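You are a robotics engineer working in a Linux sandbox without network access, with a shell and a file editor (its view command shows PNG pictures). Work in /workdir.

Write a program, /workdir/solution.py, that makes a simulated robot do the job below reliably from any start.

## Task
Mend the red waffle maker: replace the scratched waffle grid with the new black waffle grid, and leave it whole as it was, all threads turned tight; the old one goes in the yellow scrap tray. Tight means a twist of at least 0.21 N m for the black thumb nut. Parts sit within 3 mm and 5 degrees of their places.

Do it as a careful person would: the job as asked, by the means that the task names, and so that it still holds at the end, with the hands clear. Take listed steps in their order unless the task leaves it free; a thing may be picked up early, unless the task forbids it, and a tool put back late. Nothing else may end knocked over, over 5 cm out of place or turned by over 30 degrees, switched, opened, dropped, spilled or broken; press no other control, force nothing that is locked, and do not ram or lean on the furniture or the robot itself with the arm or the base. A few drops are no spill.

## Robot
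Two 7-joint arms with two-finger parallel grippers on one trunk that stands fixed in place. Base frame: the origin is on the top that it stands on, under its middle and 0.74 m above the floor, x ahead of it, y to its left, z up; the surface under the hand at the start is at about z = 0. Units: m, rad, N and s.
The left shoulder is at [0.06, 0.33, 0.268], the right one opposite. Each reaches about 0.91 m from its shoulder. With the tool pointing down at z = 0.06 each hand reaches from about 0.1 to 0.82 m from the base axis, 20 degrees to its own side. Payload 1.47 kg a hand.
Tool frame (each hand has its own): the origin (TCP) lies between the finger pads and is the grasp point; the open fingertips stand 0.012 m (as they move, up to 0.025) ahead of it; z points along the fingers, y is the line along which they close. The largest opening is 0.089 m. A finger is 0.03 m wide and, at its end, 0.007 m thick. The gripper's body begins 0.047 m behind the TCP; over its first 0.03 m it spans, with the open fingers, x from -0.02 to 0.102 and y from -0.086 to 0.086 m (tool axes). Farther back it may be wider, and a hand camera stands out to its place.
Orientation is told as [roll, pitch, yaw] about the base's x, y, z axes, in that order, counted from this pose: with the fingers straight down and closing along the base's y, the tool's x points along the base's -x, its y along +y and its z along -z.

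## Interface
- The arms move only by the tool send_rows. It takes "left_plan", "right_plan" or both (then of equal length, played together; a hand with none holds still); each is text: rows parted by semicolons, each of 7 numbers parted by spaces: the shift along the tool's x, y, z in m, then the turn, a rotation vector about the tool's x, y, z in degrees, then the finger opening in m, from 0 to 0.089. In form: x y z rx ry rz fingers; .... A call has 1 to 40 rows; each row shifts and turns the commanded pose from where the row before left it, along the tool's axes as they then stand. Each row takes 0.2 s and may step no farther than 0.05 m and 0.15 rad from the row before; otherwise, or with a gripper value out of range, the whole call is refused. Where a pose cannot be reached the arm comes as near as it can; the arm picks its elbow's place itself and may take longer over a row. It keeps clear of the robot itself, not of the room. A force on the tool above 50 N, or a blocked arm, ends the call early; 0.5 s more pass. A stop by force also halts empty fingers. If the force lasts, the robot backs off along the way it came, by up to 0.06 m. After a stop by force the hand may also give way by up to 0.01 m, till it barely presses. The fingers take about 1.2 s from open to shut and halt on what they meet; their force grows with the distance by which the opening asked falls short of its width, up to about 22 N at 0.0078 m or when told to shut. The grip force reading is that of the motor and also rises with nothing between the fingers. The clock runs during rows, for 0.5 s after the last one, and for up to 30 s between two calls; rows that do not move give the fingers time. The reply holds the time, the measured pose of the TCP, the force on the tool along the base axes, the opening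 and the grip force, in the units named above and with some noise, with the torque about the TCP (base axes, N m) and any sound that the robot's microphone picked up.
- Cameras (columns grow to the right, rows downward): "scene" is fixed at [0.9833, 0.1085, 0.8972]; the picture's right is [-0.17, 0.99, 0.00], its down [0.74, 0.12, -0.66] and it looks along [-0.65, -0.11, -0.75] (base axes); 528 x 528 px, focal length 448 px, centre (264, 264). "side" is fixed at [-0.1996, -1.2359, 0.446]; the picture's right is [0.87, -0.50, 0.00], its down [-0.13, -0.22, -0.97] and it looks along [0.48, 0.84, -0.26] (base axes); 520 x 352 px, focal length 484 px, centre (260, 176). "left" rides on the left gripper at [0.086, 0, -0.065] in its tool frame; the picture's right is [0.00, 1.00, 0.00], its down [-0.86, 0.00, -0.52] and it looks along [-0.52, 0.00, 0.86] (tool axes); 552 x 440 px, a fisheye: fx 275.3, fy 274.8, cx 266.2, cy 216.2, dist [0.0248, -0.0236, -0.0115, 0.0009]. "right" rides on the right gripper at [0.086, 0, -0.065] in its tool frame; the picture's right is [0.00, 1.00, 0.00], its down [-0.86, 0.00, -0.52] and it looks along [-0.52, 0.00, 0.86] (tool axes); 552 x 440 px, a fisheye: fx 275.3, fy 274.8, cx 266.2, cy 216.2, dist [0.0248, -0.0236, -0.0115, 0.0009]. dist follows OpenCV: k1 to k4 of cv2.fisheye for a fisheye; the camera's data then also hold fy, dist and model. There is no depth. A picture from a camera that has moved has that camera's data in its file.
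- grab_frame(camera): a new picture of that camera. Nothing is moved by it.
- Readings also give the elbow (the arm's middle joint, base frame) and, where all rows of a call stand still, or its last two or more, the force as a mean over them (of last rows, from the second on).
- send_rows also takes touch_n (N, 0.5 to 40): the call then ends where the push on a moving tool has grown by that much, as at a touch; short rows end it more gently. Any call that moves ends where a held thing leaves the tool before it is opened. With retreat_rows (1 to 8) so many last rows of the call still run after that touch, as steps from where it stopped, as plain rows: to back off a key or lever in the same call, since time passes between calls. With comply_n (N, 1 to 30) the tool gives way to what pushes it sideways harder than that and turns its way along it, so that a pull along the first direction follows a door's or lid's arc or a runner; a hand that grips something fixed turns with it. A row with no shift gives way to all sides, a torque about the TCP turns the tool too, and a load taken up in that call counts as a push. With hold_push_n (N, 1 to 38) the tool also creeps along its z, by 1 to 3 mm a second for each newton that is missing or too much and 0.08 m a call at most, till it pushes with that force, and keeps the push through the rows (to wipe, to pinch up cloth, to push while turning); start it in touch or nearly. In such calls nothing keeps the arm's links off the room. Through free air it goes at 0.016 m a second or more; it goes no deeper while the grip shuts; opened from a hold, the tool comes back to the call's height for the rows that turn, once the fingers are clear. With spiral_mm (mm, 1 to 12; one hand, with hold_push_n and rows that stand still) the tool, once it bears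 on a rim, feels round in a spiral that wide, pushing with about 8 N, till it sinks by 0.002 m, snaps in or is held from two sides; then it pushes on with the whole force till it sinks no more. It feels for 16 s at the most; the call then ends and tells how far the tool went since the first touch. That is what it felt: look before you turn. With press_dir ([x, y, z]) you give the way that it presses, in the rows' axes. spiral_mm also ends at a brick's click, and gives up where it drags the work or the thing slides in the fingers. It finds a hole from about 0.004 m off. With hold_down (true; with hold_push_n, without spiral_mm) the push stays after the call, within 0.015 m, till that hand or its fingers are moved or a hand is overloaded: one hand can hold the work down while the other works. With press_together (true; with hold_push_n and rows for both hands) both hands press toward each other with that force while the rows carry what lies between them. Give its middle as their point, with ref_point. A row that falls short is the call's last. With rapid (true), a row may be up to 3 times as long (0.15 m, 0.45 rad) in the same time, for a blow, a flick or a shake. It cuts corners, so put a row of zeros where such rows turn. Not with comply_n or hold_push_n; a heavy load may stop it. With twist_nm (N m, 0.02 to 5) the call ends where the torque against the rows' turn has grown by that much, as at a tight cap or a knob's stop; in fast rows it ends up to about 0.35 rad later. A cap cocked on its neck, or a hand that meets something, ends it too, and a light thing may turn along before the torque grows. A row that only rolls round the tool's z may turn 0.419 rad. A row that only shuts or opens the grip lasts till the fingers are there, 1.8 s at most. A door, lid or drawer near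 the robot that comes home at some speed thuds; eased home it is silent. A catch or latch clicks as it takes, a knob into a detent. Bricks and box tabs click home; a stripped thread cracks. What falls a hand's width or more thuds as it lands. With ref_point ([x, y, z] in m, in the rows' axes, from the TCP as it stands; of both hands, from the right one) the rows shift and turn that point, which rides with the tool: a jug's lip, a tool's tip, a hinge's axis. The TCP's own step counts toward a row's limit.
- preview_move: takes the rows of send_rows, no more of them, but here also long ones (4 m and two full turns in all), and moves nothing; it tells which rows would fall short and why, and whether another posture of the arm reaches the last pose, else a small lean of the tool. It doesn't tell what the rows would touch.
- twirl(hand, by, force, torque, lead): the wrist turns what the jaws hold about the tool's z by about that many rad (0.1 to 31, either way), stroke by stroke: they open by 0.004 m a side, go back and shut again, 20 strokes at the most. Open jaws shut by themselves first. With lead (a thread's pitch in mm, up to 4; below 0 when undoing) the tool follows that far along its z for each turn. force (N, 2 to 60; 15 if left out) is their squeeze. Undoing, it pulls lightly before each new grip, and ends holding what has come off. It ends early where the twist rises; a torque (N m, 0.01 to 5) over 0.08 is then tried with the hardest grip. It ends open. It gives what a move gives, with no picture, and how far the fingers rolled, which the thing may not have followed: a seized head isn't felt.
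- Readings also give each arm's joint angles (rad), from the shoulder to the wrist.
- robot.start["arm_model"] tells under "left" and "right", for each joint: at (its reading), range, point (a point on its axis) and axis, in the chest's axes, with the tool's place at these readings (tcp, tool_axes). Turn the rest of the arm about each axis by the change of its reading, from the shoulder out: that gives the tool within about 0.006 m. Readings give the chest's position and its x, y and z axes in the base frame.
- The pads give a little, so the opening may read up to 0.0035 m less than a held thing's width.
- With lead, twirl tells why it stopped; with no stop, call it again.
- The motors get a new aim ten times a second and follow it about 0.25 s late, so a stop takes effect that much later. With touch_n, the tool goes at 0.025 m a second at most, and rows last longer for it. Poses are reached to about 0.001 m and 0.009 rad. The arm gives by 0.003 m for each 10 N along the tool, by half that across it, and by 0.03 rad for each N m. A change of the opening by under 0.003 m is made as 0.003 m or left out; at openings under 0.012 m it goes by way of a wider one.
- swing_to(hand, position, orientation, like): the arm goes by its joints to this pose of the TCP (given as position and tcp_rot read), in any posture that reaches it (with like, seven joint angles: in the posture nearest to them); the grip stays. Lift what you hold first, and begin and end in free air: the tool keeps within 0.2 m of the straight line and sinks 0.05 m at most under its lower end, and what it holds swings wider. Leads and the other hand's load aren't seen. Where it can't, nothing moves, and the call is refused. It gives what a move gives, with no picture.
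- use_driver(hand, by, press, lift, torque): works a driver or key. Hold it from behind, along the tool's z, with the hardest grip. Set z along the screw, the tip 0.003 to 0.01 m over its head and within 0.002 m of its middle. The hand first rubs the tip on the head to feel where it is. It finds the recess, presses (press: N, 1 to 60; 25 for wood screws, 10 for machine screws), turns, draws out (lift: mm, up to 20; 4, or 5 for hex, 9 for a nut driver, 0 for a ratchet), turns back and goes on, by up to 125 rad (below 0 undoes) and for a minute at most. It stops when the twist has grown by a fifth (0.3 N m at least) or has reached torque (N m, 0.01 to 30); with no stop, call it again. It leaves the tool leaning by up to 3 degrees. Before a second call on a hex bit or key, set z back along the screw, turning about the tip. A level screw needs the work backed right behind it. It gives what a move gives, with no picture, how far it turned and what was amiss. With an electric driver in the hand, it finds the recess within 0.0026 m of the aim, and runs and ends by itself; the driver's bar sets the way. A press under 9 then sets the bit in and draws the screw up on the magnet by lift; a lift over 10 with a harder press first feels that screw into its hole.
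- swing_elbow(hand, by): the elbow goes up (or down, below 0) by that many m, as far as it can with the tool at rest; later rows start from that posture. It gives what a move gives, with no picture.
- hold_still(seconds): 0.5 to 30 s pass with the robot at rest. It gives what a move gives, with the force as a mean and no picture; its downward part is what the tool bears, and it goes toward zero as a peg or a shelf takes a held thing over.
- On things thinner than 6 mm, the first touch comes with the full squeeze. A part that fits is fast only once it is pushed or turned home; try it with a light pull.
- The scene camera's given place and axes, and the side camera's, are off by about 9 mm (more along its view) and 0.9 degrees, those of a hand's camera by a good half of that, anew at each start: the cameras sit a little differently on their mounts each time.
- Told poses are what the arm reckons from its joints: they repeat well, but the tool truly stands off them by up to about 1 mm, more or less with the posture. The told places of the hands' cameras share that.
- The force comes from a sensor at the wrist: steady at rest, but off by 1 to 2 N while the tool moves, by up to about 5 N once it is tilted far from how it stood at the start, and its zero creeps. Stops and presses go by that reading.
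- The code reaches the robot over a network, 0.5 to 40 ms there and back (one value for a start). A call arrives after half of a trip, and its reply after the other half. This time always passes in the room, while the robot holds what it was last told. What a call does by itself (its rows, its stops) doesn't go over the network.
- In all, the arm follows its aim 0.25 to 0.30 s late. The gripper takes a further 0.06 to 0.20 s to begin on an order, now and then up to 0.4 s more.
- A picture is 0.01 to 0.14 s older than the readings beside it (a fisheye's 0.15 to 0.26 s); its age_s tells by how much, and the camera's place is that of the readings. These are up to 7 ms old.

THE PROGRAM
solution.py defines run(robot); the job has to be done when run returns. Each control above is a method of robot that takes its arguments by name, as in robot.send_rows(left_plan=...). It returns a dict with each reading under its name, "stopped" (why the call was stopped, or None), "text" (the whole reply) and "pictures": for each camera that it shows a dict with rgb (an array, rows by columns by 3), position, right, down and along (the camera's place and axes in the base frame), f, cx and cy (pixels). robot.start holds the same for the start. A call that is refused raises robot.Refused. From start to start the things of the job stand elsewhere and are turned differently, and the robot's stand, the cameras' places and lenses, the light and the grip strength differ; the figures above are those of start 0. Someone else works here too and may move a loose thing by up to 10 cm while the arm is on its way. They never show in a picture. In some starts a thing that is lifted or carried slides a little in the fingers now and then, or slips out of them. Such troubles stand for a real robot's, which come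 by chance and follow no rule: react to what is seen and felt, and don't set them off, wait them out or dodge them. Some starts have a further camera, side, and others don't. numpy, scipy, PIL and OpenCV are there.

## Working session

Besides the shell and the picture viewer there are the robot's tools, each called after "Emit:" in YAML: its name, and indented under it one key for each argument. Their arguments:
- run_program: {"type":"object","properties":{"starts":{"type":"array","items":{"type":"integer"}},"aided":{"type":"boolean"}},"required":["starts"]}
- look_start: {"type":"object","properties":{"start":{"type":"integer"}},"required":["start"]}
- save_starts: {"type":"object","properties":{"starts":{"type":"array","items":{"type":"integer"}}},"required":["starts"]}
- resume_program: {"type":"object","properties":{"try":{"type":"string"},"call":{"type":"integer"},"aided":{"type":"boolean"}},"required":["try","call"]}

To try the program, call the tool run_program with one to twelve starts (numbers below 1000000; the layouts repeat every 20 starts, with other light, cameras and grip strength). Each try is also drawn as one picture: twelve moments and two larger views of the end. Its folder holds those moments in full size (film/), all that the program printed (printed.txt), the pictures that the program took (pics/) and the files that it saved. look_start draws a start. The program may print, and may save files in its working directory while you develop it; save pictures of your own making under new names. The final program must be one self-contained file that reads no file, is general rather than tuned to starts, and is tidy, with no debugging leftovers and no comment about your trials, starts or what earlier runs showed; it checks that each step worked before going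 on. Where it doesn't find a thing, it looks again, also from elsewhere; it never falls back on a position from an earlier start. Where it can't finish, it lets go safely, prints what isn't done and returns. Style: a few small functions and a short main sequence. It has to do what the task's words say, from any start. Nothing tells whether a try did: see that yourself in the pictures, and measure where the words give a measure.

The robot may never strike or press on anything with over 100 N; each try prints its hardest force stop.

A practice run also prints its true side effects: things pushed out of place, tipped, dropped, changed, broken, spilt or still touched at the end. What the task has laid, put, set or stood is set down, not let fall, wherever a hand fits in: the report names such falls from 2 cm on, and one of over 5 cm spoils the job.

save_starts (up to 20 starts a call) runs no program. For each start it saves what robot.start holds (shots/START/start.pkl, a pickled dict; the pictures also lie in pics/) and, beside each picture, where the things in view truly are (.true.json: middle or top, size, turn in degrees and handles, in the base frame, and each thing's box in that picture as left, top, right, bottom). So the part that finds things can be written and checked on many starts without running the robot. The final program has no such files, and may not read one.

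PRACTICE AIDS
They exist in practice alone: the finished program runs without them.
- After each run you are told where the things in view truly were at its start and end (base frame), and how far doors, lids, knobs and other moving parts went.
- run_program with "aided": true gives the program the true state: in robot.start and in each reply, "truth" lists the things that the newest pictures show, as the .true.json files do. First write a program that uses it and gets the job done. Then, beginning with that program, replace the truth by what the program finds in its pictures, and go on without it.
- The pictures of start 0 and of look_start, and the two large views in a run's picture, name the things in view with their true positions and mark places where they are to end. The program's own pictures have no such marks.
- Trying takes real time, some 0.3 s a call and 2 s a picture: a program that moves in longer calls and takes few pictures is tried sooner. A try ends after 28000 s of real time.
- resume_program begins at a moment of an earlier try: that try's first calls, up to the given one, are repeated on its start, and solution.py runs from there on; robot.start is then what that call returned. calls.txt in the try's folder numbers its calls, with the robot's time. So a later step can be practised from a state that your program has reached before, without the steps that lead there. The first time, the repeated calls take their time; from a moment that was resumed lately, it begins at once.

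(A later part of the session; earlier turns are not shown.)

Emit:
run_program:
  starts: [1,2,3,5,7,8,14,15]
  aided: true

```text
start 1: the program ran to its end; ended at 994 s after 210 calls; force stops 0; side effects: none; picture: runs/011_start1/film.png
truly, at the start (base frame, m): black waffle grid middle [0.265, 0.328, 0.009], turned -42.0 degrees; batter drip ring middle [0.365, 0.0, 0.077], turned -90.0 degrees; black thumb nut middle [0.365, 0.11, 0.085], turned -90.0 degrees; black thumb nut middle [0.365, -0.11, 0.085], turned -90.0 degrees; scratched waffle grid middle [0.365, 0.0, 0.071], turned -90.0 degrees; scrap top [0.265, -0.309, 0.004], turned -93.0 degrees; red waffle maker lid middle [0.52, 0.0, 0.206], turned to 112.0 degrees (shut 0.0, open 112.0); waffle maker leaflet middle [0.571, -0.378, 0.133], turned -91.0 degrees; yellow scrap tray middle [0.265, -0.309, 0.015], turned -93.0 degrees; red waffle maker middle [0.37, 0.0, 0.055], turned -90.0 degrees
truly, at the end (base frame, m): black waffle grid middle [0.364, -0.001, 0.071], turned -90.0 degrees; batter drip ring middle [0.364, -0.001, 0.076], turned -90.0 degrees; black thumb nut middle [0.365, 0.11, 0.085], turned 111.0 degrees; black thumb nut middle [0.364, -0.11, 0.085], turned 175.0 degrees; scratched waffle grid middle [0.265, -0.309, 0.013], turned -93.0 degrees; scrap top [0.265, -0.309, 0.004], turned -93.0 degrees; red waffle maker lid middle [0.52, -0.001, 0.206], turned to 112.0 degrees (shut 0.0, open 112.0); red waffle maker middle [0.369, 0.0, 0.055], turned -90.0 degrees; strawberry pan middle [0.295, 0.631, 0.03], turned -90.0 degrees; topping lid middle [0.44, 0.631, 0.013], turned -90.0 degrees; topping lid middle [0.44, 0.723, 0.013], turned -90.0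 degrees; yellow scrap tray middle [0.265, -0.309, 0.015], turned -93.0 degrees; waffle maker leaflet middle [0.571, -0.378, 0.133], turned -91.0 degrees
truly, parts that move: red waffle maker lid turns from 0 (shut) to 112 (open) degrees: 112 at the start, 112 to 112 on the way, 112 at the end

start 2: the program ran to its end; ended at 563 s after 154 calls; force stops 0; side effects: none; picture: runs/011_start2/film.png
truly, at the start (base frame, m): black waffle grid middle [0.247, 0.348, 0.009], turned 108.0 degrees; batter drip ring middle [0.365, 0.0, 0.077], turned -90.0 degrees; black thumb nut middle [0.365, 0.11, 0.085], turned -90.0 degrees; black thumb nut middle [0.365, -0.11, 0.085], turned -90.0 degrees; scratched waffle grid middle [0.365, 0.0, 0.071], turned -90.0 degrees; scrap top [0.328, -0.326, 0.004], turned -102.0 degrees; red waffle maker lid middle [0.52, 0.0, 0.206], turned to 112.0 degrees (shut 0.0, open 112.0); red waffle maker middle [0.37, 0.0, 0.055], turned -90.0 degrees; yellow scrap tray middle [0.328, -0.326, 0.015], turned -102.0 degrees; waffle maker leaflet middle [0.63, -0.368, 0.133], turned -91.0 degrees
truly, at the end (base frame, m): black waffle grid middle [0.366, 0.0, 0.071], turned 90.0 degrees; batter drip ring middle [0.648, 0.201, 0.009], turned -90.0 degrees; black thumb nut middle [0.28, 0.11, 0.071], turned 150.0 degrees; black thumb nut middle [0.28, -0.109, 0.071], turned -151.0 degrees; scratched waffle grid middle [0.329, -0.326, 0.013], turned -102.0 degrees; scrap top [0.328, -0.326, 0.004], turned -102.0 degrees; red waffle maker middle [0.37, 0.0, 0.055], turned -90.0 degrees; red waffle maker lid middle [0.52, 0.0, 0.206], turned to 112.0 degrees (shut 0.0, open 112.0); yellow scrap tray middle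 [0.328, -0.326, 0.015], turned -102.0 degrees; strawberry pan middle [0.295, 0.631, 0.03], turned -90.0 degrees
truly, parts that move: red waffle maker lid turns from 0 (shut) to 112 (open) degrees: 112 at the start, 112 to 112 on the way, 112 at the end

start 3: the program ran to its end; ended at 955 s after 208 calls; force stops 0; side effects: none; picture: runs/011_start3/film.png
truly, at the start (base frame, m): black waffle grid middle [0.385, 0.291, 0.009], turned -40.0 degrees; batter drip ring middle [0.365, -0.05, 0.077], turned -90.0 degrees; black thumb nut middle [0.365, 0.06, 0.085], turned -90.0 degrees; black thumb nut middle [0.365, -0.16, 0.085], turned -90.0 degrees; scratched waffle grid middle [0.365, -0.05, 0.071], turned -90.0 degrees; scrap top [0.294, -0.347, 0.004], turned -94.0 degrees; red waffle maker lid middle [0.52, -0.05, 0.206], turned to 112.0 degrees (shut 0.0, open 112.0); red waffle maker middle [0.37, -0.05, 0.055], turned -90.0 degrees; yellow scrap tray middle [0.294, -0.347, 0.015], turned -94.0 degrees; waffle maker leaflet middle [0.623, -0.329, 0.133], turned -92.0 degrees
truly, at the end (base frame, m): black waffle grid middle [0.365, -0.05, 0.071], turned -90.0 degrees; batter drip ring middle [0.364, -0.05, 0.076], turned -90.0 degrees; black thumb nut middle [0.365, 0.06, 0.085], turned 106.0 degrees; black thumb nut middle [0.365, -0.16, 0.085], turned -177.0 degrees; scratched waffle grid middle [0.293, -0.347, 0.013], turned -94.0 degrees; scrap top [0.294, -0.347, 0.004], turned -94.0 degrees; red waffle maker lid middle [0.52, -0.05, 0.206], turned to 112.0 degrees (shut 0.0, open 112.0); red waffle maker middle [0.37, -0.05, 0.055], turned -90.0 degrees; strawberry pan middle [0.295, 0.581, 0.03], turned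 -90.0 degrees; topping lid middle [0.44, 0.581, 0.013], turned -90.0 degrees; topping lid middle [0.44, 0.673, 0.013], turned -90.0 degrees; yellow scrap tray middle [0.294, -0.347, 0.015], turned -94.0 degrees; topping lid middle [0.44, 0.765, 0.013], turned -90.0 degrees; waffle maker leaflet middle [0.623, -0.329, 0.133], turned -92.0 degrees
truly, parts that move: red waffle maker lid turns from 0 (shut) to 112 (open) degrees: 112 at the start, 112 to 112 on the way, 112 at the end

start 5: the program ran to its end; ended at 574 s after 159 calls; force stops 0; side effects: none; picture: runs/011_start5/film.png
truly, at the start (base frame, m): black waffle grid middle [0.334, 0.229, 0.009], turned -111.0 degrees; batter drip ring middle [0.365, -0.1, 0.077], turned -90.0 degrees; black thumb nut middle [0.365, 0.01, 0.085], turned -90.0 degrees; black thumb nut middle [0.365, -0.21, 0.085], turned -90.0 degrees; scratched waffle grid middle [0.365, -0.1, 0.071], turned -90.0 degrees; scrap top [0.345, -0.457, 0.004], turned -69.0 degrees; red waffle maker lid middle [0.52, -0.1, 0.206], turned to 112.0 degrees (shut 0.0, open 112.0); waffle maker leaflet middle [0.615, -0.444, 0.133], turned -91.0 degrees; red waffle maker middle [0.37, -0.1, 0.055], turned -90.0 degrees; yellow scrap tray middle [0.345, -0.457, 0.015], turned -69.0 degrees
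truly, at the end (base frame, m): black waffle grid middle [0.366, -0.1, 0.071], turned 90.0 degrees; batter drip ring middle [0.452, 0.179, 0.009], turned -91.0 degrees; black thumb nut middle [0.28, 0.01, 0.071], turned 145.0 degrees; black thumb nut middle [0.28, -0.21, 0.071], turned -152.0 degrees; scratched waffle grid middle [0.344, -0.456, 0.013], turned -69.0 degrees; scrap top [0.345, -0.457, 0.004], turned -69.0 degrees; red waffle maker middle [0.37, -0.1, 0.055], turned -90.0 degrees; red waffle maker lid middle [0.52, -0.1, 0.206], turned to 112.0 degrees (shut 0.0, open 112.0); yellow scrap tray middle [0.345, -0.457, 0.015], turned -69.0 degrees; waffle maker leaflet middle [0.615, -0.444, 0.133], turned -91.0 degrees
truly, parts that move: red waffle maker lid turns from 0 (shut) to 112 (open) degrees: 112 at the start, 112 to 112 on the way, 112 at the end

start 7: the program ran to its end; ended at 501 s after 106 calls; force stops 0; side effects: none; picture: runs/011_start7/film.png
truly, at the start (base frame, m): black waffle grid middle [0.198, 0.108, 0.009], turned 11.0 degrees; batter drip ring middle [0.315, -0.25, 0.077], turned -90.0 degrees; black thumb nut middle [0.315, -0.14, 0.085], turned -90.0 degrees; black thumb nut middle [0.315, -0.36, 0.085], turned -90.0 degrees; scratched waffle grid middle [0.315, -0.25, 0.071], turned -90.0 degrees; scrap top [0.181, -0.557, 0.004], turned -94.0 degrees; red waffle maker lid middle [0.47, -0.25, 0.206], turned to 112.0 degrees (shut 0.0, open 112.0); waffle maker leaflet middle [0.57, -0.589, 0.133], turned -89.0 degrees; red waffle maker middle [0.32, -0.25, 0.055], turned -90.0 degrees; yellow scrap tray middle [0.181, -0.557, 0.015], turned -94.0 degrees
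truly, at the end (base frame, m): black waffle grid middle [0.198, 0.108, 0.009], turned 11.0 degrees; batter drip ring middle [0.564, 0.029, 0.009], turned -90.0 degrees; black thumb nut middle [0.23, -0.14, 0.071], turned 147.0 degrees; black thumb nut middle [0.23, -0.358, 0.072], turned -153.0 degrees; scratched waffle grid middle [0.285, -0.318, 0.088], turned -134.0 degrees; scrap top [0.181, -0.557, 0.004], turned -94.0 degrees; red waffle maker middle [0.32, -0.25, 0.055], turned -90.0 degrees; red waffle maker lid middle [0.47, -0.25, 0.206], turned to 112.0 degrees (shut 0.0, open 112.0); blueberry pan middle [0.245, 0.565, 0.03], turned -90.0 degrees; yellow scrap tray middle [0.181, -0.557, 0.015], turned -94.0 degrees; chocolate chip pan middle [0.245, 0.473, 0.03], turned -90.0 degrees; topping lid middle [0.39, 0.565, 0.013], turned -90.0 degrees; strawberry pan middle [0.245, 0.381, 0.03], turned -90.0 degrees; topping lid middle [0.39, 0.473, 0.013], turned -90.0 degrees; topping lid middle [0.39, 0.381, 0.013], turned -90.0 degrees; waffle maker leaflet middle [0.57, -0.589, 0.133], turned -89.0 degrees
truly, parts that move: red waffle maker lid turns from 0 (shut) to 112 (open) degrees: 112 at the start, 112 to 112 on the way, 112 at the end

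start 8: the program ran to its end; ended at 954 s after 200 calls; force stops 0; side effects: none; picture: runs/011_start8/film.png
truly, at the start (base frame, m): black waffle grid middle [0.213, 0.025, 0.009], turned -76.0 degrees; batter drip ring middle [0.365, -0.3, 0.077], turned -90.0 degrees; black thumb nut middle [0.365, -0.19, 0.085], turned -90.0 degrees; black thumb nut middle [0.365, -0.41, 0.085], turned -90.0 degrees; scratched waffle grid middle [0.365, -0.3, 0.071], turned -90.0 degrees; scrap top [0.204, -0.621, 0.004], turned -62.0 degrees; red waffle maker lid middle [0.52, -0.3, 0.206], turned to 112.0 degrees (shut 0.0, open 112.0); red waffle maker middle [0.37, -0.3, 0.055], turned -90.0 degrees; waffle maker leaflet middle [0.596, -0.673, 0.133], turned -92.0 degrees; yellow scrap tray middle [0.204, -0.621, 0.015], turned -62.0 degrees
truly, at the end (base frame, m): black waffle grid middle [0.364, -0.3, 0.071], turned 90.0 degrees; batter drip ring middle [0.364, -0.299, 0.076], turned -90.0 degrees; black thumb nut middle [0.365, -0.19, 0.085], turned -169.0 degrees; black thumb nut middle [0.365, -0.41, 0.085], turned 167.0 degrees; scratched waffle grid middle [0.204, -0.62, 0.013], turned 118.0 degrees; scrap top [0.204, -0.621, 0.004], turned -62.0 degrees; red waffle maker lid middle [0.52, -0.3, 0.206], turned to 112.0 degrees (shut 0.0, open 112.0); red waffle maker middle [0.37, -0.3, 0.055], turned -90.0 degrees; blueberry pan middle [0.295, 0.515, 0.03], turned -90.0 degrees; chocolate chip pan middle [0.295, 0.423, 0.03], turned -90.0 degrees; topping lid middle [0.44, 0.515, 0.013], turned -90.0 degrees; strawberry pan middle [0.295, 0.331, 0.03], turned -90.0 degrees; topping lid middle [0.44, 0.423, 0.013], turned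 -90.0 degrees; yellow scrap tray middle [0.204, -0.621, 0.015], turned -62.0 degrees; topping lid middle [0.44, 0.331, 0.013], turned -90.0 degrees; topping cooler leaflet middle [0.634, 0.64, 0.133], turned -90.0 degrees
truly, parts that move: red waffle maker lid turns from 0 (shut) to 112 (open) degrees: 112 at the start, 112 to 112 on the way, 112 at the end

start 14: the program ran to its end; ended at 963 s after 208 calls; force stops 0; side effects: none; picture: runs/011_start14/film.png
truly, at the start (base frame, m): black waffle grid middle [0.399, 0.366, 0.009], turned -2.0 degrees; batter drip ring middle [0.365, 0.05, 0.077], turned -90.0 degrees; black thumb nut middle [0.365, 0.16, 0.085], turned -90.0 degrees; black thumb nut middle [0.365, -0.06, 0.085], turned -90.0 degrees; scratched waffle grid middle [0.365, 0.05, 0.071], turned -90.0 degrees; scrap top [0.334, -0.279, 0.004], turned -100.0 degrees; red waffle maker lid middle [0.52, 0.05, 0.206], turned to 112.0 degrees (shut 0.0, open 112.0); red waffle maker middle [0.37, 0.05, 0.055], turned -90.0 degrees; waffle maker leaflet middle [0.614, -0.292, 0.133], turned -93.0 degrees; yellow scrap tray middle [0.334, -0.279, 0.015], turned -100.0 degrees
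truly, at the end (base frame, m): black waffle grid middle [0.365, 0.05, 0.071], turned -90.0 degrees; batter drip ring middle [0.365, 0.05, 0.076], turned -90.0 degrees; black thumb nut middle [0.365, 0.16, 0.085], turned 108.0 degrees; black thumb nut middle [0.365, -0.06, 0.085], turned -179.0 degrees; scratched waffle grid middle [0.335, -0.279, 0.013], turned -100.0 degrees; scrap top [0.334, -0.279, 0.004], turned -100.0 degrees; red waffle maker lid middle [0.52, 0.05, 0.206], turned to 112.0 degrees (shut 0.0, open 112.0); red waffle maker middle [0.37, 0.05, 0.055], turned -90.0 degrees; strawberry pan middle [0.295, 0.681, 0.03], turned -90.0 degrees; chocolate chip pan middle [0.295, 0.773, 0.03], turned -90.0 degrees; topping lid middle [0.44, 0.681, 0.013], turned -90.0 degrees; topping lid middle [0.44, 0.773, 0.013], turned -90.0 degrees; blueberry pan middle [0.295, 0.865, 0.03], turned -90.0 degrees; yellow scrap tray middle [0.334, -0.279, 0.015], turned -100.0 degrees; waffle maker leaflet middle [0.614, -0.292, 0.133], turned -93.0 degrees; topping lid middle [0.44, 0.865, 0.013], turned -90.0 degrees
truly, parts that move: red waffle maker lid turns from 0 (shut) to 112 (open) degrees: 112 at the start, 112 to 112 on the way, 112 at the end

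start 15: the program ran to its end; ended at 1050 s after 211 calls; force stops 0; side effects: none; picture: runs/011_start15/film.png
truly, at the start (base frame, m): black waffle grid middle [0.379, 0.406, 0.009], turned -110.0 degrees; batter drip ring middle [0.315, 0.05, 0.077], turned -90.0 degrees; black thumb nut middle [0.315, 0.16, 0.085], turned -90.0 degrees; black thumb nut middle [0.315, -0.06, 0.085], turned -90.0 degrees; scratched waffle grid middle [0.315, 0.05, 0.071], turned -90.0 degrees; scrap top [0.273, -0.297, 0.004], turned -84.0 degrees; red waffle maker lid middle [0.47, 0.05, 0.206], turned to 112.0 degrees (shut 0.0, open 112.0); red waffle maker middle [0.32, 0.05, 0.055], turned -90.0 degrees; waffle maker leaflet middle [0.521, -0.327, 0.133], turned -89.0 degrees; yellow scrap tray middle [0.273, -0.297, 0.015], turned -84.0 degrees
truly, at the end (base frame, m): black waffle grid middle [0.315, 0.05, 0.071], turned 90.0 degrees; batter drip ring middle [0.314, 0.049, 0.076], turned -90.0 degrees; black thumb nut middle [0.315, 0.16, 0.085], turned -65.0 degrees; black thumb nut middle [0.314, -0.06, 0.085], turned -1.0 degrees; scratched waffle grid middle [0.272, -0.298, 0.013], turned -84.0 degrees; scrap top [0.273, -0.297, 0.004], turned -84.0 degrees; red waffle maker lid middle [0.47, 0.05, 0.206], turned to 112.0 degrees (shut 0.0, open 112.0); red waffle maker middle [0.32, 0.05, 0.055], turned -90.0 degrees; yellow scrap tray middle [0.273, -0.297, 0.015], turned -84.0 degrees; waffle maker leaflet middle [0.521, -0.327, 0.133], turned -89.0 degrees
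truly, parts that move: red waffle maker lid turns from 0 (shut) to 112 (open) degrees: 112 at the start, 112 to 112 on the way, 112 at the end
```

```bash
cd /workdir; for s in 1 2 3 5 7 8 14 15; do echo "== $s grip $(grep -m1 'come off' runs/011_start$s/log.txt | grep -o 'op [0-9.]* [0-9.]*')"; grep -E "^(SHORT|MOVED|SEATED|FAIL|DONE)" runs/011_start$s/log.txt | cut -c1-200; grep '>>' runs/011_start$s/log.txt | grep -v "force on the tool changed\|sank and bears\|fingers rolled" | cut -c1-260; done; for s in 2 5 7; do echo == $s; grep HELD runs/011_start$s/log.txt | tail -9; done
```

```text
== 1 grip op 0.028 27.6
SHORT left [0.365 0.    0.2  ] 0 [0.3614 0.0002 0.1986] [ 0.572 -0.04   0.257  2.171  0.007  1.014 -2.32 ]
SEATED black waffle grid 0
SHORT left [0.365 0.    0.2  ] 0 [0.3642 0.0001 0.1963] [ 0.822 -0.035  0.002  2.175  0.005  1.002 -2.325]
SEATED batter drip ring 0
DONE
   >> ['the left tool went since the first touch: [0.0, -0.0005, -0.0014]']
   >> ['the left tool went since the first touch: [-0.0003, 0.0009, -0.0003]']
   >> ['the right tool went since the first touch: [-0.0011, -0.001, -0.0005]']
== 2 grip op 0.0281 24.8
SEATED black waffle grid 0
FAIL RuntimeError('dropped batter drip ring') Traceback (most recent call last):
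== 3 grip op 0.0281 27.9
SHORT left [ 0.2745 -0.05    0.16  ] 90 [ 0.2731 -0.0523  0.1631] [ 0.469 -0.037  0.592  2.274  0.021  0.888 -0.529]
SEATED black waffle grid 0
SEATED batter drip ring 0
DONE
   >> ['the left tool went since the first touch: [-0.0004, 0.0011, -0.0002]']
== 5 grip op 0.028 28.2
SHORT left [ 0.2745 -0.1     0.16  ] 90 [ 0.276  -0.1009  0.1625] [-1.374 -0.143  2.459  2.105  0.113  0.925 -0.546]
SEATED black waffle grid 0
SHORT left [0.295 0.18  0.16 ] 90.0116696150523 [0.3126 0.1799 0.1594] [-0.398 -0.829  0.883  2.697  0.674  1.147 -1.599]
FAIL RuntimeError('dropped batter drip ring') Traceback (most recent call last):
   >> ['heard: thud', 'stopped in row 10 (left hand): the held thing left the tool; the commanded pose is now the measured one']
== 7 grip op 0.028 28.0
SHORT right [ 0.181 -0.557  0.16 ] -184.0 [ 0.2706 -0.3506  0.1604] [ 0.564 -1.138 -0.628  2.922 -0.586  1.318 -1.649]
FAIL RuntimeError('dropped scratched waffle grid') Traceback (most recent call last):
   >> ['stopped in row 9 (right hand): the held thing left the tool; the commanded pose is now the measured one']
== 8 grip op 0.0281 27.0
SEATED black waffle grid 0
SEATED batter drip ring 0
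DONE
== 14 grip op 0.028 28.4
SHORT right [ 0.25 -0.58  0.28] -90 [ 0.2659 -0.293   0.2349] [-1.838  1.417  2.475  2.693 -0.674  1.761 -0.548]
SEATED black waffle grid 0
SEATED batter drip ring 0
DONE
   >> ['stops so far: 1', "stopped in row 8 (right hand): the arm was blocked (arm near the robot's body); the commanded pose is now the measured one"]
   >> ['stops so far: 1']
   >> ['stops so far: 1']
   >> ['stops so far: 1']
   >> ['stops so far: 1']
   >> ['stops so far: 1']
   >> ['stops so far: 1']
   >> ['stops so far: 1']
   >> ['stops so far: 1']
   >> ['stops so far: 1']
   >> ['stops so far: 1']
   >> ['stops so far: 1']
   >> ['stops so far: 1']
   >> ['stops so far: 1']
   >> ['stops so far: 1']
   >> ['stops so far: 1']
   >> ['stops so far: 1']
   >> ['stops so far: 1']
   >> ['stops so far: 1']
   >> ['stops so far: 1']
   >> ['stops so far: 1']
   >> ['stops so far: 1']
   >> ['stops so far: 1']
   >> ['stops so far: 1']
   >> ['stops so far: 1']
   >> ['stops so far: 1']
   >> ['stops so far: 1']
   >> ['stops so far: 1']
   >> ['stops so far: 1']
   >> ['stops so far: 1']
   >> ['stops so far: 1']
   >> ['stops so far: 1']
   >> ['stops so far: 1']
   >> ['stops so far: 1']
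   >> ['stops so far: 1']
   >> ['stops so far: 1']
   >> ['stops so far: 1']
   >> ['stops so far: 1']
   >> ['stops so far: 1']
   >> ['stops so far: 1']
   >> ['stops so far: 1']
   >> ['stops so far: 1']
   >> ['stops so far: 1']
   >> ['stops so far: 1']
   >> ['stops so far: 1']
   >> ['stops so far: 1']
   >> ['stops so far: 1']
   >> ['stops so far: 1']
   >> ['stops so far: 1']
   >> ['stops so far: 1']
   >> ['stops so far: 1']
   >> ['stops so far: 1']
   >> ['stops so far: 1']
   >> ['stops so far: 1']
   >> ['stops so far: 1']
   >> ['stops so far: 1']
   >> ['stops so far: 1']
   >> ['stops so far: 1']
   >> ['stops so far: 1']
   >> ['stops so far: 1']
   >> ['stops so far: 1']
   >> ['stops so far: 1']
   >> ['stops so far: 1']
   >> ['stops so far: 1']
   >> ['stops so far: 1']
   >> ['stops so far: 1']
   >> ['stops so far: 1']
   >> ['stops so far: 1']
   >> ['stops so far: 1']
   >> ['stops so far: 1']
   >> ['stops so far: 1']
   >> ['stops so far: 1']
   >> ['stops so far: 1']
   >> ['stops so far: 1']
   >> ['stops so far: 1']
   >> ['stops so far: 1']
   >> ['stops so far: 1']
   >> ['stops so far: 1']
== 15 grip op 0.0272 28.0
SEATED black waffle grid 0
SEATED batter drip ring 0
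DONE
== 2
HELD t=500 gridheld [-0.1  0.4 24.5] -90.0 0 0.0219
HELD t=502 gridheld [-0.3  0.2 24.9] -90.0 0 0.0219
HELD t=530 gridgrip [-0.2  0.2 24.6] -89.9 0 0.0219
HELD t=533 gridheld [ 0.1  0.1 24.1] -89.9 0 0.0219
HELD t=534 gridheld [-0.1  0.1 24.4] -89.9 0 0.0219
HELD t=538 gridheld [-0.2 -0.2 25.2] -90.0 0 0.0219
HELD t=540 over [ 0.5 -0.2 24.2] -90.0 0 0.0219
HELD t=546 seated [-0.2  0.1 24.8] 89.9 0 0.0219
HELD t=563 ringgrip [  78.6 -125.    17.2] 0.2 0 0.0
== 5
HELD t=532 gridgrip [ 0.7 -0.5 24.4] -89.9 0 0.022
HELD t=534 gridheld [ 0.7  0.1 24.7] -89.9 0 0.022
HELD t=536 gridheld [ 1.4 -0.6 24.2] -89.9 0 0.022
HELD t=541 gridheld [ 0.6  0.1 24.9] -90.0 0 0.022
HELD t=543 over [ 1.3  0.7 24.2] -90.0 0 0.022
HELD t=549 seated [ 0.7  0.3 24.5] 89.7 0 0.022
HELD t=566 ringgrip [ -0.1 -89.6  19.7] -0.0 0 0.0052
HELD t=568 ringheld [ -0.6 -89.7  21.7] -0.0 1 0.0052
HELD t=574 ringheld [-278.8 -177.5  152.2] -1.0 0 0.0
== 7
HELD t=438 nutheld [-0.3  0.3 28.4] -63.0 1 0.028
HELD t=457 ringgrip [  0.8 -88.4  21.3] -0.3 0 0.0053
HELD t=462 ringheld [  0.1 -88.4  24.2] -0.3 0 0.0053
HELD t=466 ringheld [  0.2 -88.4  24.6] -0.3 2 0.0053
HELD t=471 ringheld [ -0.  -88.6  24.8] -0.3 2 0.0053
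HELD t=496 gridgrip [-0.3  0.2 24.7] -90.0 0 0.022
HELD t=498 gridheld [-1.2  0.1 24.8] -90.0 0 0.022
HELD t=499 gridheld [-0.9 -0.6 24.1] -90.0 0 0.022
HELD t=501 gridheld [21.7 28.3 72.4] -73.2 9 0.0
```

```bash
cd /workdir && ls && cat dev/lib1.py && cat dev/e10.py
```

```text
dev
pics
runs
shots
solution.py
start0
summ.py
tmp
import numpy as np, pickle
from scipy.spatial.transform import Rotation as Rot
np.set_printoptions(suppress=True, linewidth=200, precision=4)
R0 = np.diag([-1.0, 1.0, -1.0])
def rot_of(rpy): return Rot.from_euler('xyz', rpy).as_matrix() @ R0
def rpy_of(R): return Rot.from_matrix(R @ R0).as_euler('xyz')
class Arm:
    def __init__(s, robot, side):
        s.robot, s.side = robot, side
        s.read(robot.start); s.fingers = s.opening if s.opening < 0.088 else 0.089
        if robot.start[side+'_finger_force']>10: s.fingers=0
        s.sync()
    def sync(s): s.cp, s.cR = s.p.copy(), s.R.copy()
    def read(s, r):
        k = s.side + '_'
        s.r = r
        s.p = np.array(r[k + 'position']); s.R = rot_of(r[k + 'tcp_rot'])
        s.opening = r[k + 'opening']; s.f = np.array(r[k + 'ft_force']); s.t = np.array(r[k + 'wrist_torque'])
        s.q = np.array(r[k + 'joint angles'])
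        return r
    def send(s, rows, **kw):
        txt = '; '.join(' '.join('%.6f' % v for v in row) for row in rows)
        for row in rows:
            s.cp = s.cp + s.cR @ row[:3]; s.cR = s.cR @ Rot.from_rotvec(np.radians(row[3:6])).as_matrix()
        r = s.read(s.robot.send_rows(**{s.side + '_plan': txt}, **kw))
        s.log(r, str(kw or ''))
        if r['stopped'] or 'hold_push_n' in kw or 'comply_n' in kw: s.sync()
        return r
    def call(s, name, **kw):
        r = s.read(getattr(s.robot, name)(hand=s.side, **kw)); s.log(r, name+str(kw)); s.sync(); 
        if name=='twirl': s.fingers = 0 if r[s.side + '_finger_force']>5 else s.opening
        return r
    def log(s, r, what=''):
        print(s.side, 't=%.1f' % r['clock'], s.p, 'e', np.round(1000*(s.p-s.cp),1), np.round(np.degrees(rpy_of(s.R)), 2), 'F', s.f, 'T', s.t, 'op', s.opening, r[s.side + '_finger_force'], 'q', s.q.round(2), r['stopped'], what)
        x=[l for l in r['text'].split('\n') if not l.startswith(('left_','right_','chest','clock')) and 'joints allow' not in l]
        if x: print('   >>', x)
    def rows(s, p, R, fingers, step=0.04, turn=0.13):
        d = np.array(p) - s.cp
        rv = Rot.from_matrix(s.cR.T @ R).as_rotvec()
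        n = int(max(1, np.ceil(np.linalg.norm(d) / step), np.ceil(np.linalg.norm(rv) / turn)))
        out = []
        for i in range(n):
            Ri = s.cR @ Rot.from_rotvec(rv * i / n).as_matrix()
            out.append([*(Ri.T @ d / n), *np.degrees(rv / n), fingers])
        return out
    def go(s, p, R=None, fingers=None, step=0.04, still=1, **kw):
        if fingers is not None: s.fingers = fingers
        R = s.cR if R is None else R
        return s.send(s.rows(p, R, s.fingers, step) + [[0]*6+[s.fingers]]*still, **kw)
    def by(s, d, **kw): return s.go(s.cp+d, **kw)
    def roll(s, deg, rate=22, **kw):
        n=int(np.ceil(abs(deg)/rate)) or 1
        return s.send([[0,0,0,0,0,deg/n,s.fingers]]*n, **kw)
    def grip(s, w, n=3, **kw):
        s.fingers = w
        return s.send([[0] * 6 + [w]] * n, **kw)
    def pic(s, name, cam=None):
        cam = cam or s.side
        r = s.robot.grab_frame(camera=cam)
        pc = dict(r['pictures'][cam]); pc['tcp'] = s.p; pc['R'] = s.R; pc['truth'] = r.get('truth'); pc['opening']=s.opening
        pickle.dump(pc, open(name + '.pkl', 'wb'))
        return pc
def ori(yaw=0, pitch=0, roll=0): return rot_of(np.radians([roll, pitch, yaw]))
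def truth(robot, *names, cam='scene'):
    r = robot.grab_frame(camera=cam); out=[]
    for t in r.get('truth') or []:
        if any(n in t['name'] for n in names): print('      TRUE', t['name'], t['centre'], t['yaw'], t['tilt'], t['foot_top_z']); out.append(t)
    return out
import builtins
def print(*a, **k):
    with open('log.txt','a') as f: builtins.print(*a, **k, file=f)
SH={'left':np.array([.06,.33,0]),'right':np.array([.06,-.33,0])}
N=[0]
def sg(A): return 1 if A.side=='left' else -1
def yaw_now(A):
    y=np.degrees(rpy_of(A.cR)[2]); d=A.p-SH[A.side]
    est=sg(A)*np.degrees(A.q[6]+np.pi)+np.degrees(np.arctan2(d[1],d[0]))
    return y+360*round((est-y)/360)
def mv(A,p,yaw=None,fingers=None,step=0.04,still=2):
    if fingers is not None: A.fingers=fingers
    y0=yaw_now(A); yaw=y0 if yaw is None else yaw
    p=np.array(p,float); n=int(max(1,np.ceil(np.linalg.norm(p-A.cp)/step),np.ceil(abs(yaw-y0)/7.5)))
    rows=[]; cp,cR=A.cp,A.cR
    for i in range(1,n+1):
        q=A.cp+(p-A.cp)*i/n; R=ori(y0+(yaw-y0)*i/n)
        rows.append([*(cR.T@(q-cp)),*np.degrees(Rot.from_matrix(cR.T@R).as_rotvec()),A.fingers]); cp,cR=q,R
    rows+=[[0]*6+[A.fingers]]*still
    for i in range(0,len(rows),40): r=A.send(rows[i:i+40])
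    if np.linalg.norm(A.p-p)>0.003 or Rot.from_matrix(A.R.T@ori(yaw)).magnitude()>0.03: print('SHORT',A.side,p,yaw,A.p,A.q); A.sync()
    else: A.cp=A.cp+0.25*(A.p-A.cp)
def look(A,tag):
    N[0]+=1; pc=A.pic('p%03d_%s_%s'%(N[0],A.side,tag)); return pc['truth']
def tr(T,name,near=None):
    c=[t for t in T if t['name']==name]
    if not c: raise RuntimeError('not seen '+name)
    t=min(c,key=lambda t:0 if near is None else np.linalg.norm(np.array(t['centre'][:2])-near[:2]))
    print('      TRUE',name,t['centre'],t['yaw'],t['tilt'])
    return np.array(t['centre']),t['yaw'],t['tilt']
def Z(p,z): return np.array([p[0],p[1],z])
def held(A,name,tag):
    c,y,tl=tr(look(A,tag),name,A.p); o=A.R.T@(c-A.p); dy=(y-yaw_now(A)+90)%180-90
    print('HELD t=%.0f'%A.r['clock'],tag,(1000*o).round(1),round(dy,1),tl,A.opening)
    if A.opening<0.002: raise RuntimeError('dropped '+name)
    return c,y
def near(y,want,per=180): return y+per*round((want-y)/per)
def pick(arms,*pts): return min(arms,key=lambda A:max(abs(np.linalg.norm((p-SH[A.side])[:2])-0.41) for p in pts))
def run(robot):
    try: job(robot)
    except Exception as e:
        import traceback; print('FAIL',repr(e), traceback.format_exc()); truth(robot,'nut','ring','grid')
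def job(robot):
    L,R=arms=Arm(robot,'left'),Arm(robot,'right'); T=robot.start['truth']
    NUT,RING,OLD,NEW,TRAY='black thumb nut','batter drip ring','scratched waffle grid','black waffle grid','yellow scrap tray'
    c=Z(tr(T,OLD)[0],0); g=tr(T,NEW)[0]; tray=tr(T,TRAY)[0]
    busy=[None]
    def rest(A): mv(A,Z(A.cp,max(A.cp[2],0.2)),still=0); mv(A,[0.25,sg(A)*0.58,0.28],sg(A)*90,0.089,still=0)
    def use(A):
        if busy[0] not in (None,A): rest(busy[0])
        busy[0]=A; return A
    for A in arms: mv(A,[min(A.cp[0],c[0]),A.cp[1],A.cp[2]]); look(A,'wide'); rest(A)
    for A in (R,L):
        use(A); s=sg(A); far=np.linalg.norm(c-SH[A.side])>0.62
        for d,y in (((-.04,0.03*s,.2),180*s),((-.02,-0.02*s,.2),90*s),((0,0,.24),0),((0,0,.15),0),((0,.11*s,.135),0)):
            mv(A,c+d+([0,0.05*s,0] if far else 0),y); look(A,'cal')
    spots={}
    for s in (1,-1):
        n=c+[0,.11*s,0]; sp=c+[-.085,.11*s,0]; A=use(pick(arms,n,sp))
        mv(A,Z(n,.16),sg(A)*30,0.045); tr(look(A,'nut'),NUT,n); mv(A,Z(n,.1125),still=0)
        for i in range(6):
            A.call('twirl',by=-31,force=20,lead=-1.25)
            if A.opening<0.032: break
        A.fingers=0; held(A,NUT,'nutoff'); mv(A,Z(n,.14),sg(A)*90); held(A,NUT,'nutheld'); mv(A,Z(sp,.135)); p,_=held(A,NUT,'nutheld')
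        mv(A,Z(sp,.11),still=0); A.by([0,0,-.02],step=.004,touch_n=2); A.grip(0.05); mv(A,Z(sp,.16)); tr(look(A,'nutdown'),NUT,sp); spots[s]=sp
    rp=c+[0.25,0.28,0]; f=np.array([-.0905,0,0]); A=RA=use(pick(arms,c+f,rp+f))
    mv(A,Z(c+f,.16),90*sg(A),.014); look(A,'ring'); mv(A,Z(c+f,.115),still=0); A.by([0,0,-.025],step=.003,touch_n=3); A.by([0,0,.0008]); A.grip(0,4); held(A,RING,'ringgrip')
    A.go(A.cp+[0,0,.004],Rot.from_euler('y',-1.5,degrees=True).as_matrix()@A.cR,step=.001)
    A.by([0,0,.03],step=.003); held(A,RING,'ringheld'); mv(A,Z(A.cp,.16)); mv(A,Z([c[0]-.07,rp[1]],.16),step=.025); held(A,RING,'ringheld'); mv(A,Z(rp+f,.16),step=.025); mv(A,Z(rp+f,.05)); held(A,RING,'ringheld')
    A.by([0,0,-.03],step=.003,touch_n=4); A.grip(.014); mv(A,Z(rp+f,.17),still=0); mv(A,Z([c[0],rp[1]],.2),still=0)
    A=use(pick(arms,c,tray)); mv(A,Z(tray,.25),sg(A)*30 if tray[1]>-.5 else sg(A)*90,.089); tray,ty,_=tr(look(A,'tray'),TRAY)
    def grab(A,p,y,name,z):
        mv(A,Z(p,z+.06),y,.027); p2=tr(look(A,'gridnear'),name)[0]
        if np.linalg.norm(p2-p)>0.002: print('MOVED',p,p2); mv(A,Z(p,z+.17)); p,y2,_=tr(look(A,'grid'),name); y=near(y2+90,y); mv(A,Z(p,z+.17),y); mv(A,Z(p,z+.06),y)
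        mv(A,Z(p,z+.048),still=0); A.by([0,0,-.022],step=.003,touch_n=3); A.by([0,0,.001]); A.grip(0,4); held(A,name,'gridgrip')
        A.by([0,0,.03],step=.004); held(A,name,'gridheld'); mv(A,Z(A.cp,.16)); held(A,name,'gridheld')
    mv(A,Z(c,.2),0); p=tr(look(A,'old'),OLD)[0]; grab(A,p,0,OLD,.062)
    mv(A,Z(tray,.16),near(ty+90,0 if tray[1]>-.5 else -180),step=.025); held(A,OLD,'gridheld'); t2=tr(look(A,'trayheld'),TRAY)[0]
    if np.linalg.norm(t2-tray)>.002: print('MOVED tray',tray,t2); tray=t2; mv(A,Z(tray,.16))
    mv(A,Z(tray,.06)); held(A,OLD,'gridheld'); A.by([0,0,-.03],step=.003,touch_n=5); A.grip(.027); mv(A,Z(tray,.2)); A.grip(.089); look(A,'trayfull')
    A=use(pick(arms,c,g)); mv(A,Z(c,.2),0,.089); look(A,'bare'); mv(A,Z(g,.18),sg(A)*45); p,y,_=tr(look(A,'grid'),NEW)
    if np.linalg.norm(p-g)>0.002: print('MOVED new',g,p)
    y=near(y+90,sg(A)*80); mv(A,Z(p,.17),y); look(A,'grid'); grab(A,p,y,NEW,0)
    mv(A,Z(c-[.04,0,0],.16),0,step=.025); held(A,NEW,'gridheld'); mv(A,Z(c,.13),0,step=.02)
    def seat(A,name,push):
        for k in range(4):
            p,y=held(A,name,'over'); dy=-near(y+90,0)+[0,.6,-.6,0][k]
            Rz=Rot.from_euler('z',dy,degrees=True).as_matrix(); A.go(Z(c+Rz@(A.p-p),A.cp[2]),Rz@A.cR,still=2)
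            A.go(Z(A.cp,.09),step=.002,touch_n=5)
            if A.p[2]>.1: look(A,'stuck'); A.grip(0,3,hold_push_n=push,spiral_mm=4)
            p,y=held(A,name,'seated')
            if p[2]<(.074 if name==NEW else .081): print('SEATED',name,k); return
            A.go(Z(A.cp,.13),step=.004,still=2)
        raise RuntimeError('not seated')
    seat(A,NEW,8); A.grip(.027); A.by([0,0,.03]); mv(A,Z(c,.2),0,.089); tr(look(A,'newin'),NEW)
    A=use(RA); mv(A,Z([c[0],rp[1]],.2),90*sg(A),still=0); mv(A,Z(rp,.17)); p,y,_=tr(look(A,'ringtable'),RING); y=near(y+90,0)
    gp=p+Rot.from_euler('z',y,degrees=True).apply(f); mv(A,Z(gp,.1),90*sg(A)+y,.014); look(A,'ringnear'); mv(A,Z(gp,.047)); A.by([0,0,-.025],step=.003,touch_n=3); A.by([0,0,.0008]); A.grip(0,4); held(A,RING,'ringgrip')
    mv(A,Z(gp,.16),step=.02); held(A,RING,'ringheld'); mv(A,Z([c[0]-.07,rp[1]],.16),step=.025); mv(A,Z(c+f,.16),90*sg(A),step=.025); held(A,RING,'ringheld')
    A.go(Z(c+f,.13),Rot.from_euler('y',-1.5,degrees=True).as_matrix()@A.cR,still=2)
    seat(A,RING,5); A.grip(.014); A.by([0,0,.04]); A.go(A.cp,ori(yaw_now(A))); mv(A,Z(c,.2),0,.089); tr(look(A,'ringin'),RING)
    for s in (1,-1):
        n=c+[0,.11*s,0]; sp=spots[s]; A=use(pick(arms,n,sp))
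        mv(A,Z(sp,.16),90*sg(A),.05); p=tr(look(A,'nutdown'),NUT,sp)[0]; mv(A,Z(p,.0985)); A.grip(0,4); held(A,NUT,'nutgrip')
        mv(A,Z(p,.14)); held(A,NUT,'nutheld'); mv(A,Z(n,.135)); p,_=held(A,NUT,'nutheld'); mv(A,Z(n+A.p-p,.13))
        A.by([0,0,-.02],step=.002,touch_n=3); A.grip(0,3,hold_push_n=5,spiral_mm=3); held(A,NUT,'nuton')
        for i in range(5):
            if A.call('twirl',by=31,force=20,lead=1.25,torque=.28)['stopped']: break
        A.by([0,0,.06]); tr(look(A,'tight'),NUT,n)
    mv(A,Z(c,.2),0,.089); look(A,'end'); print('DONE')
```

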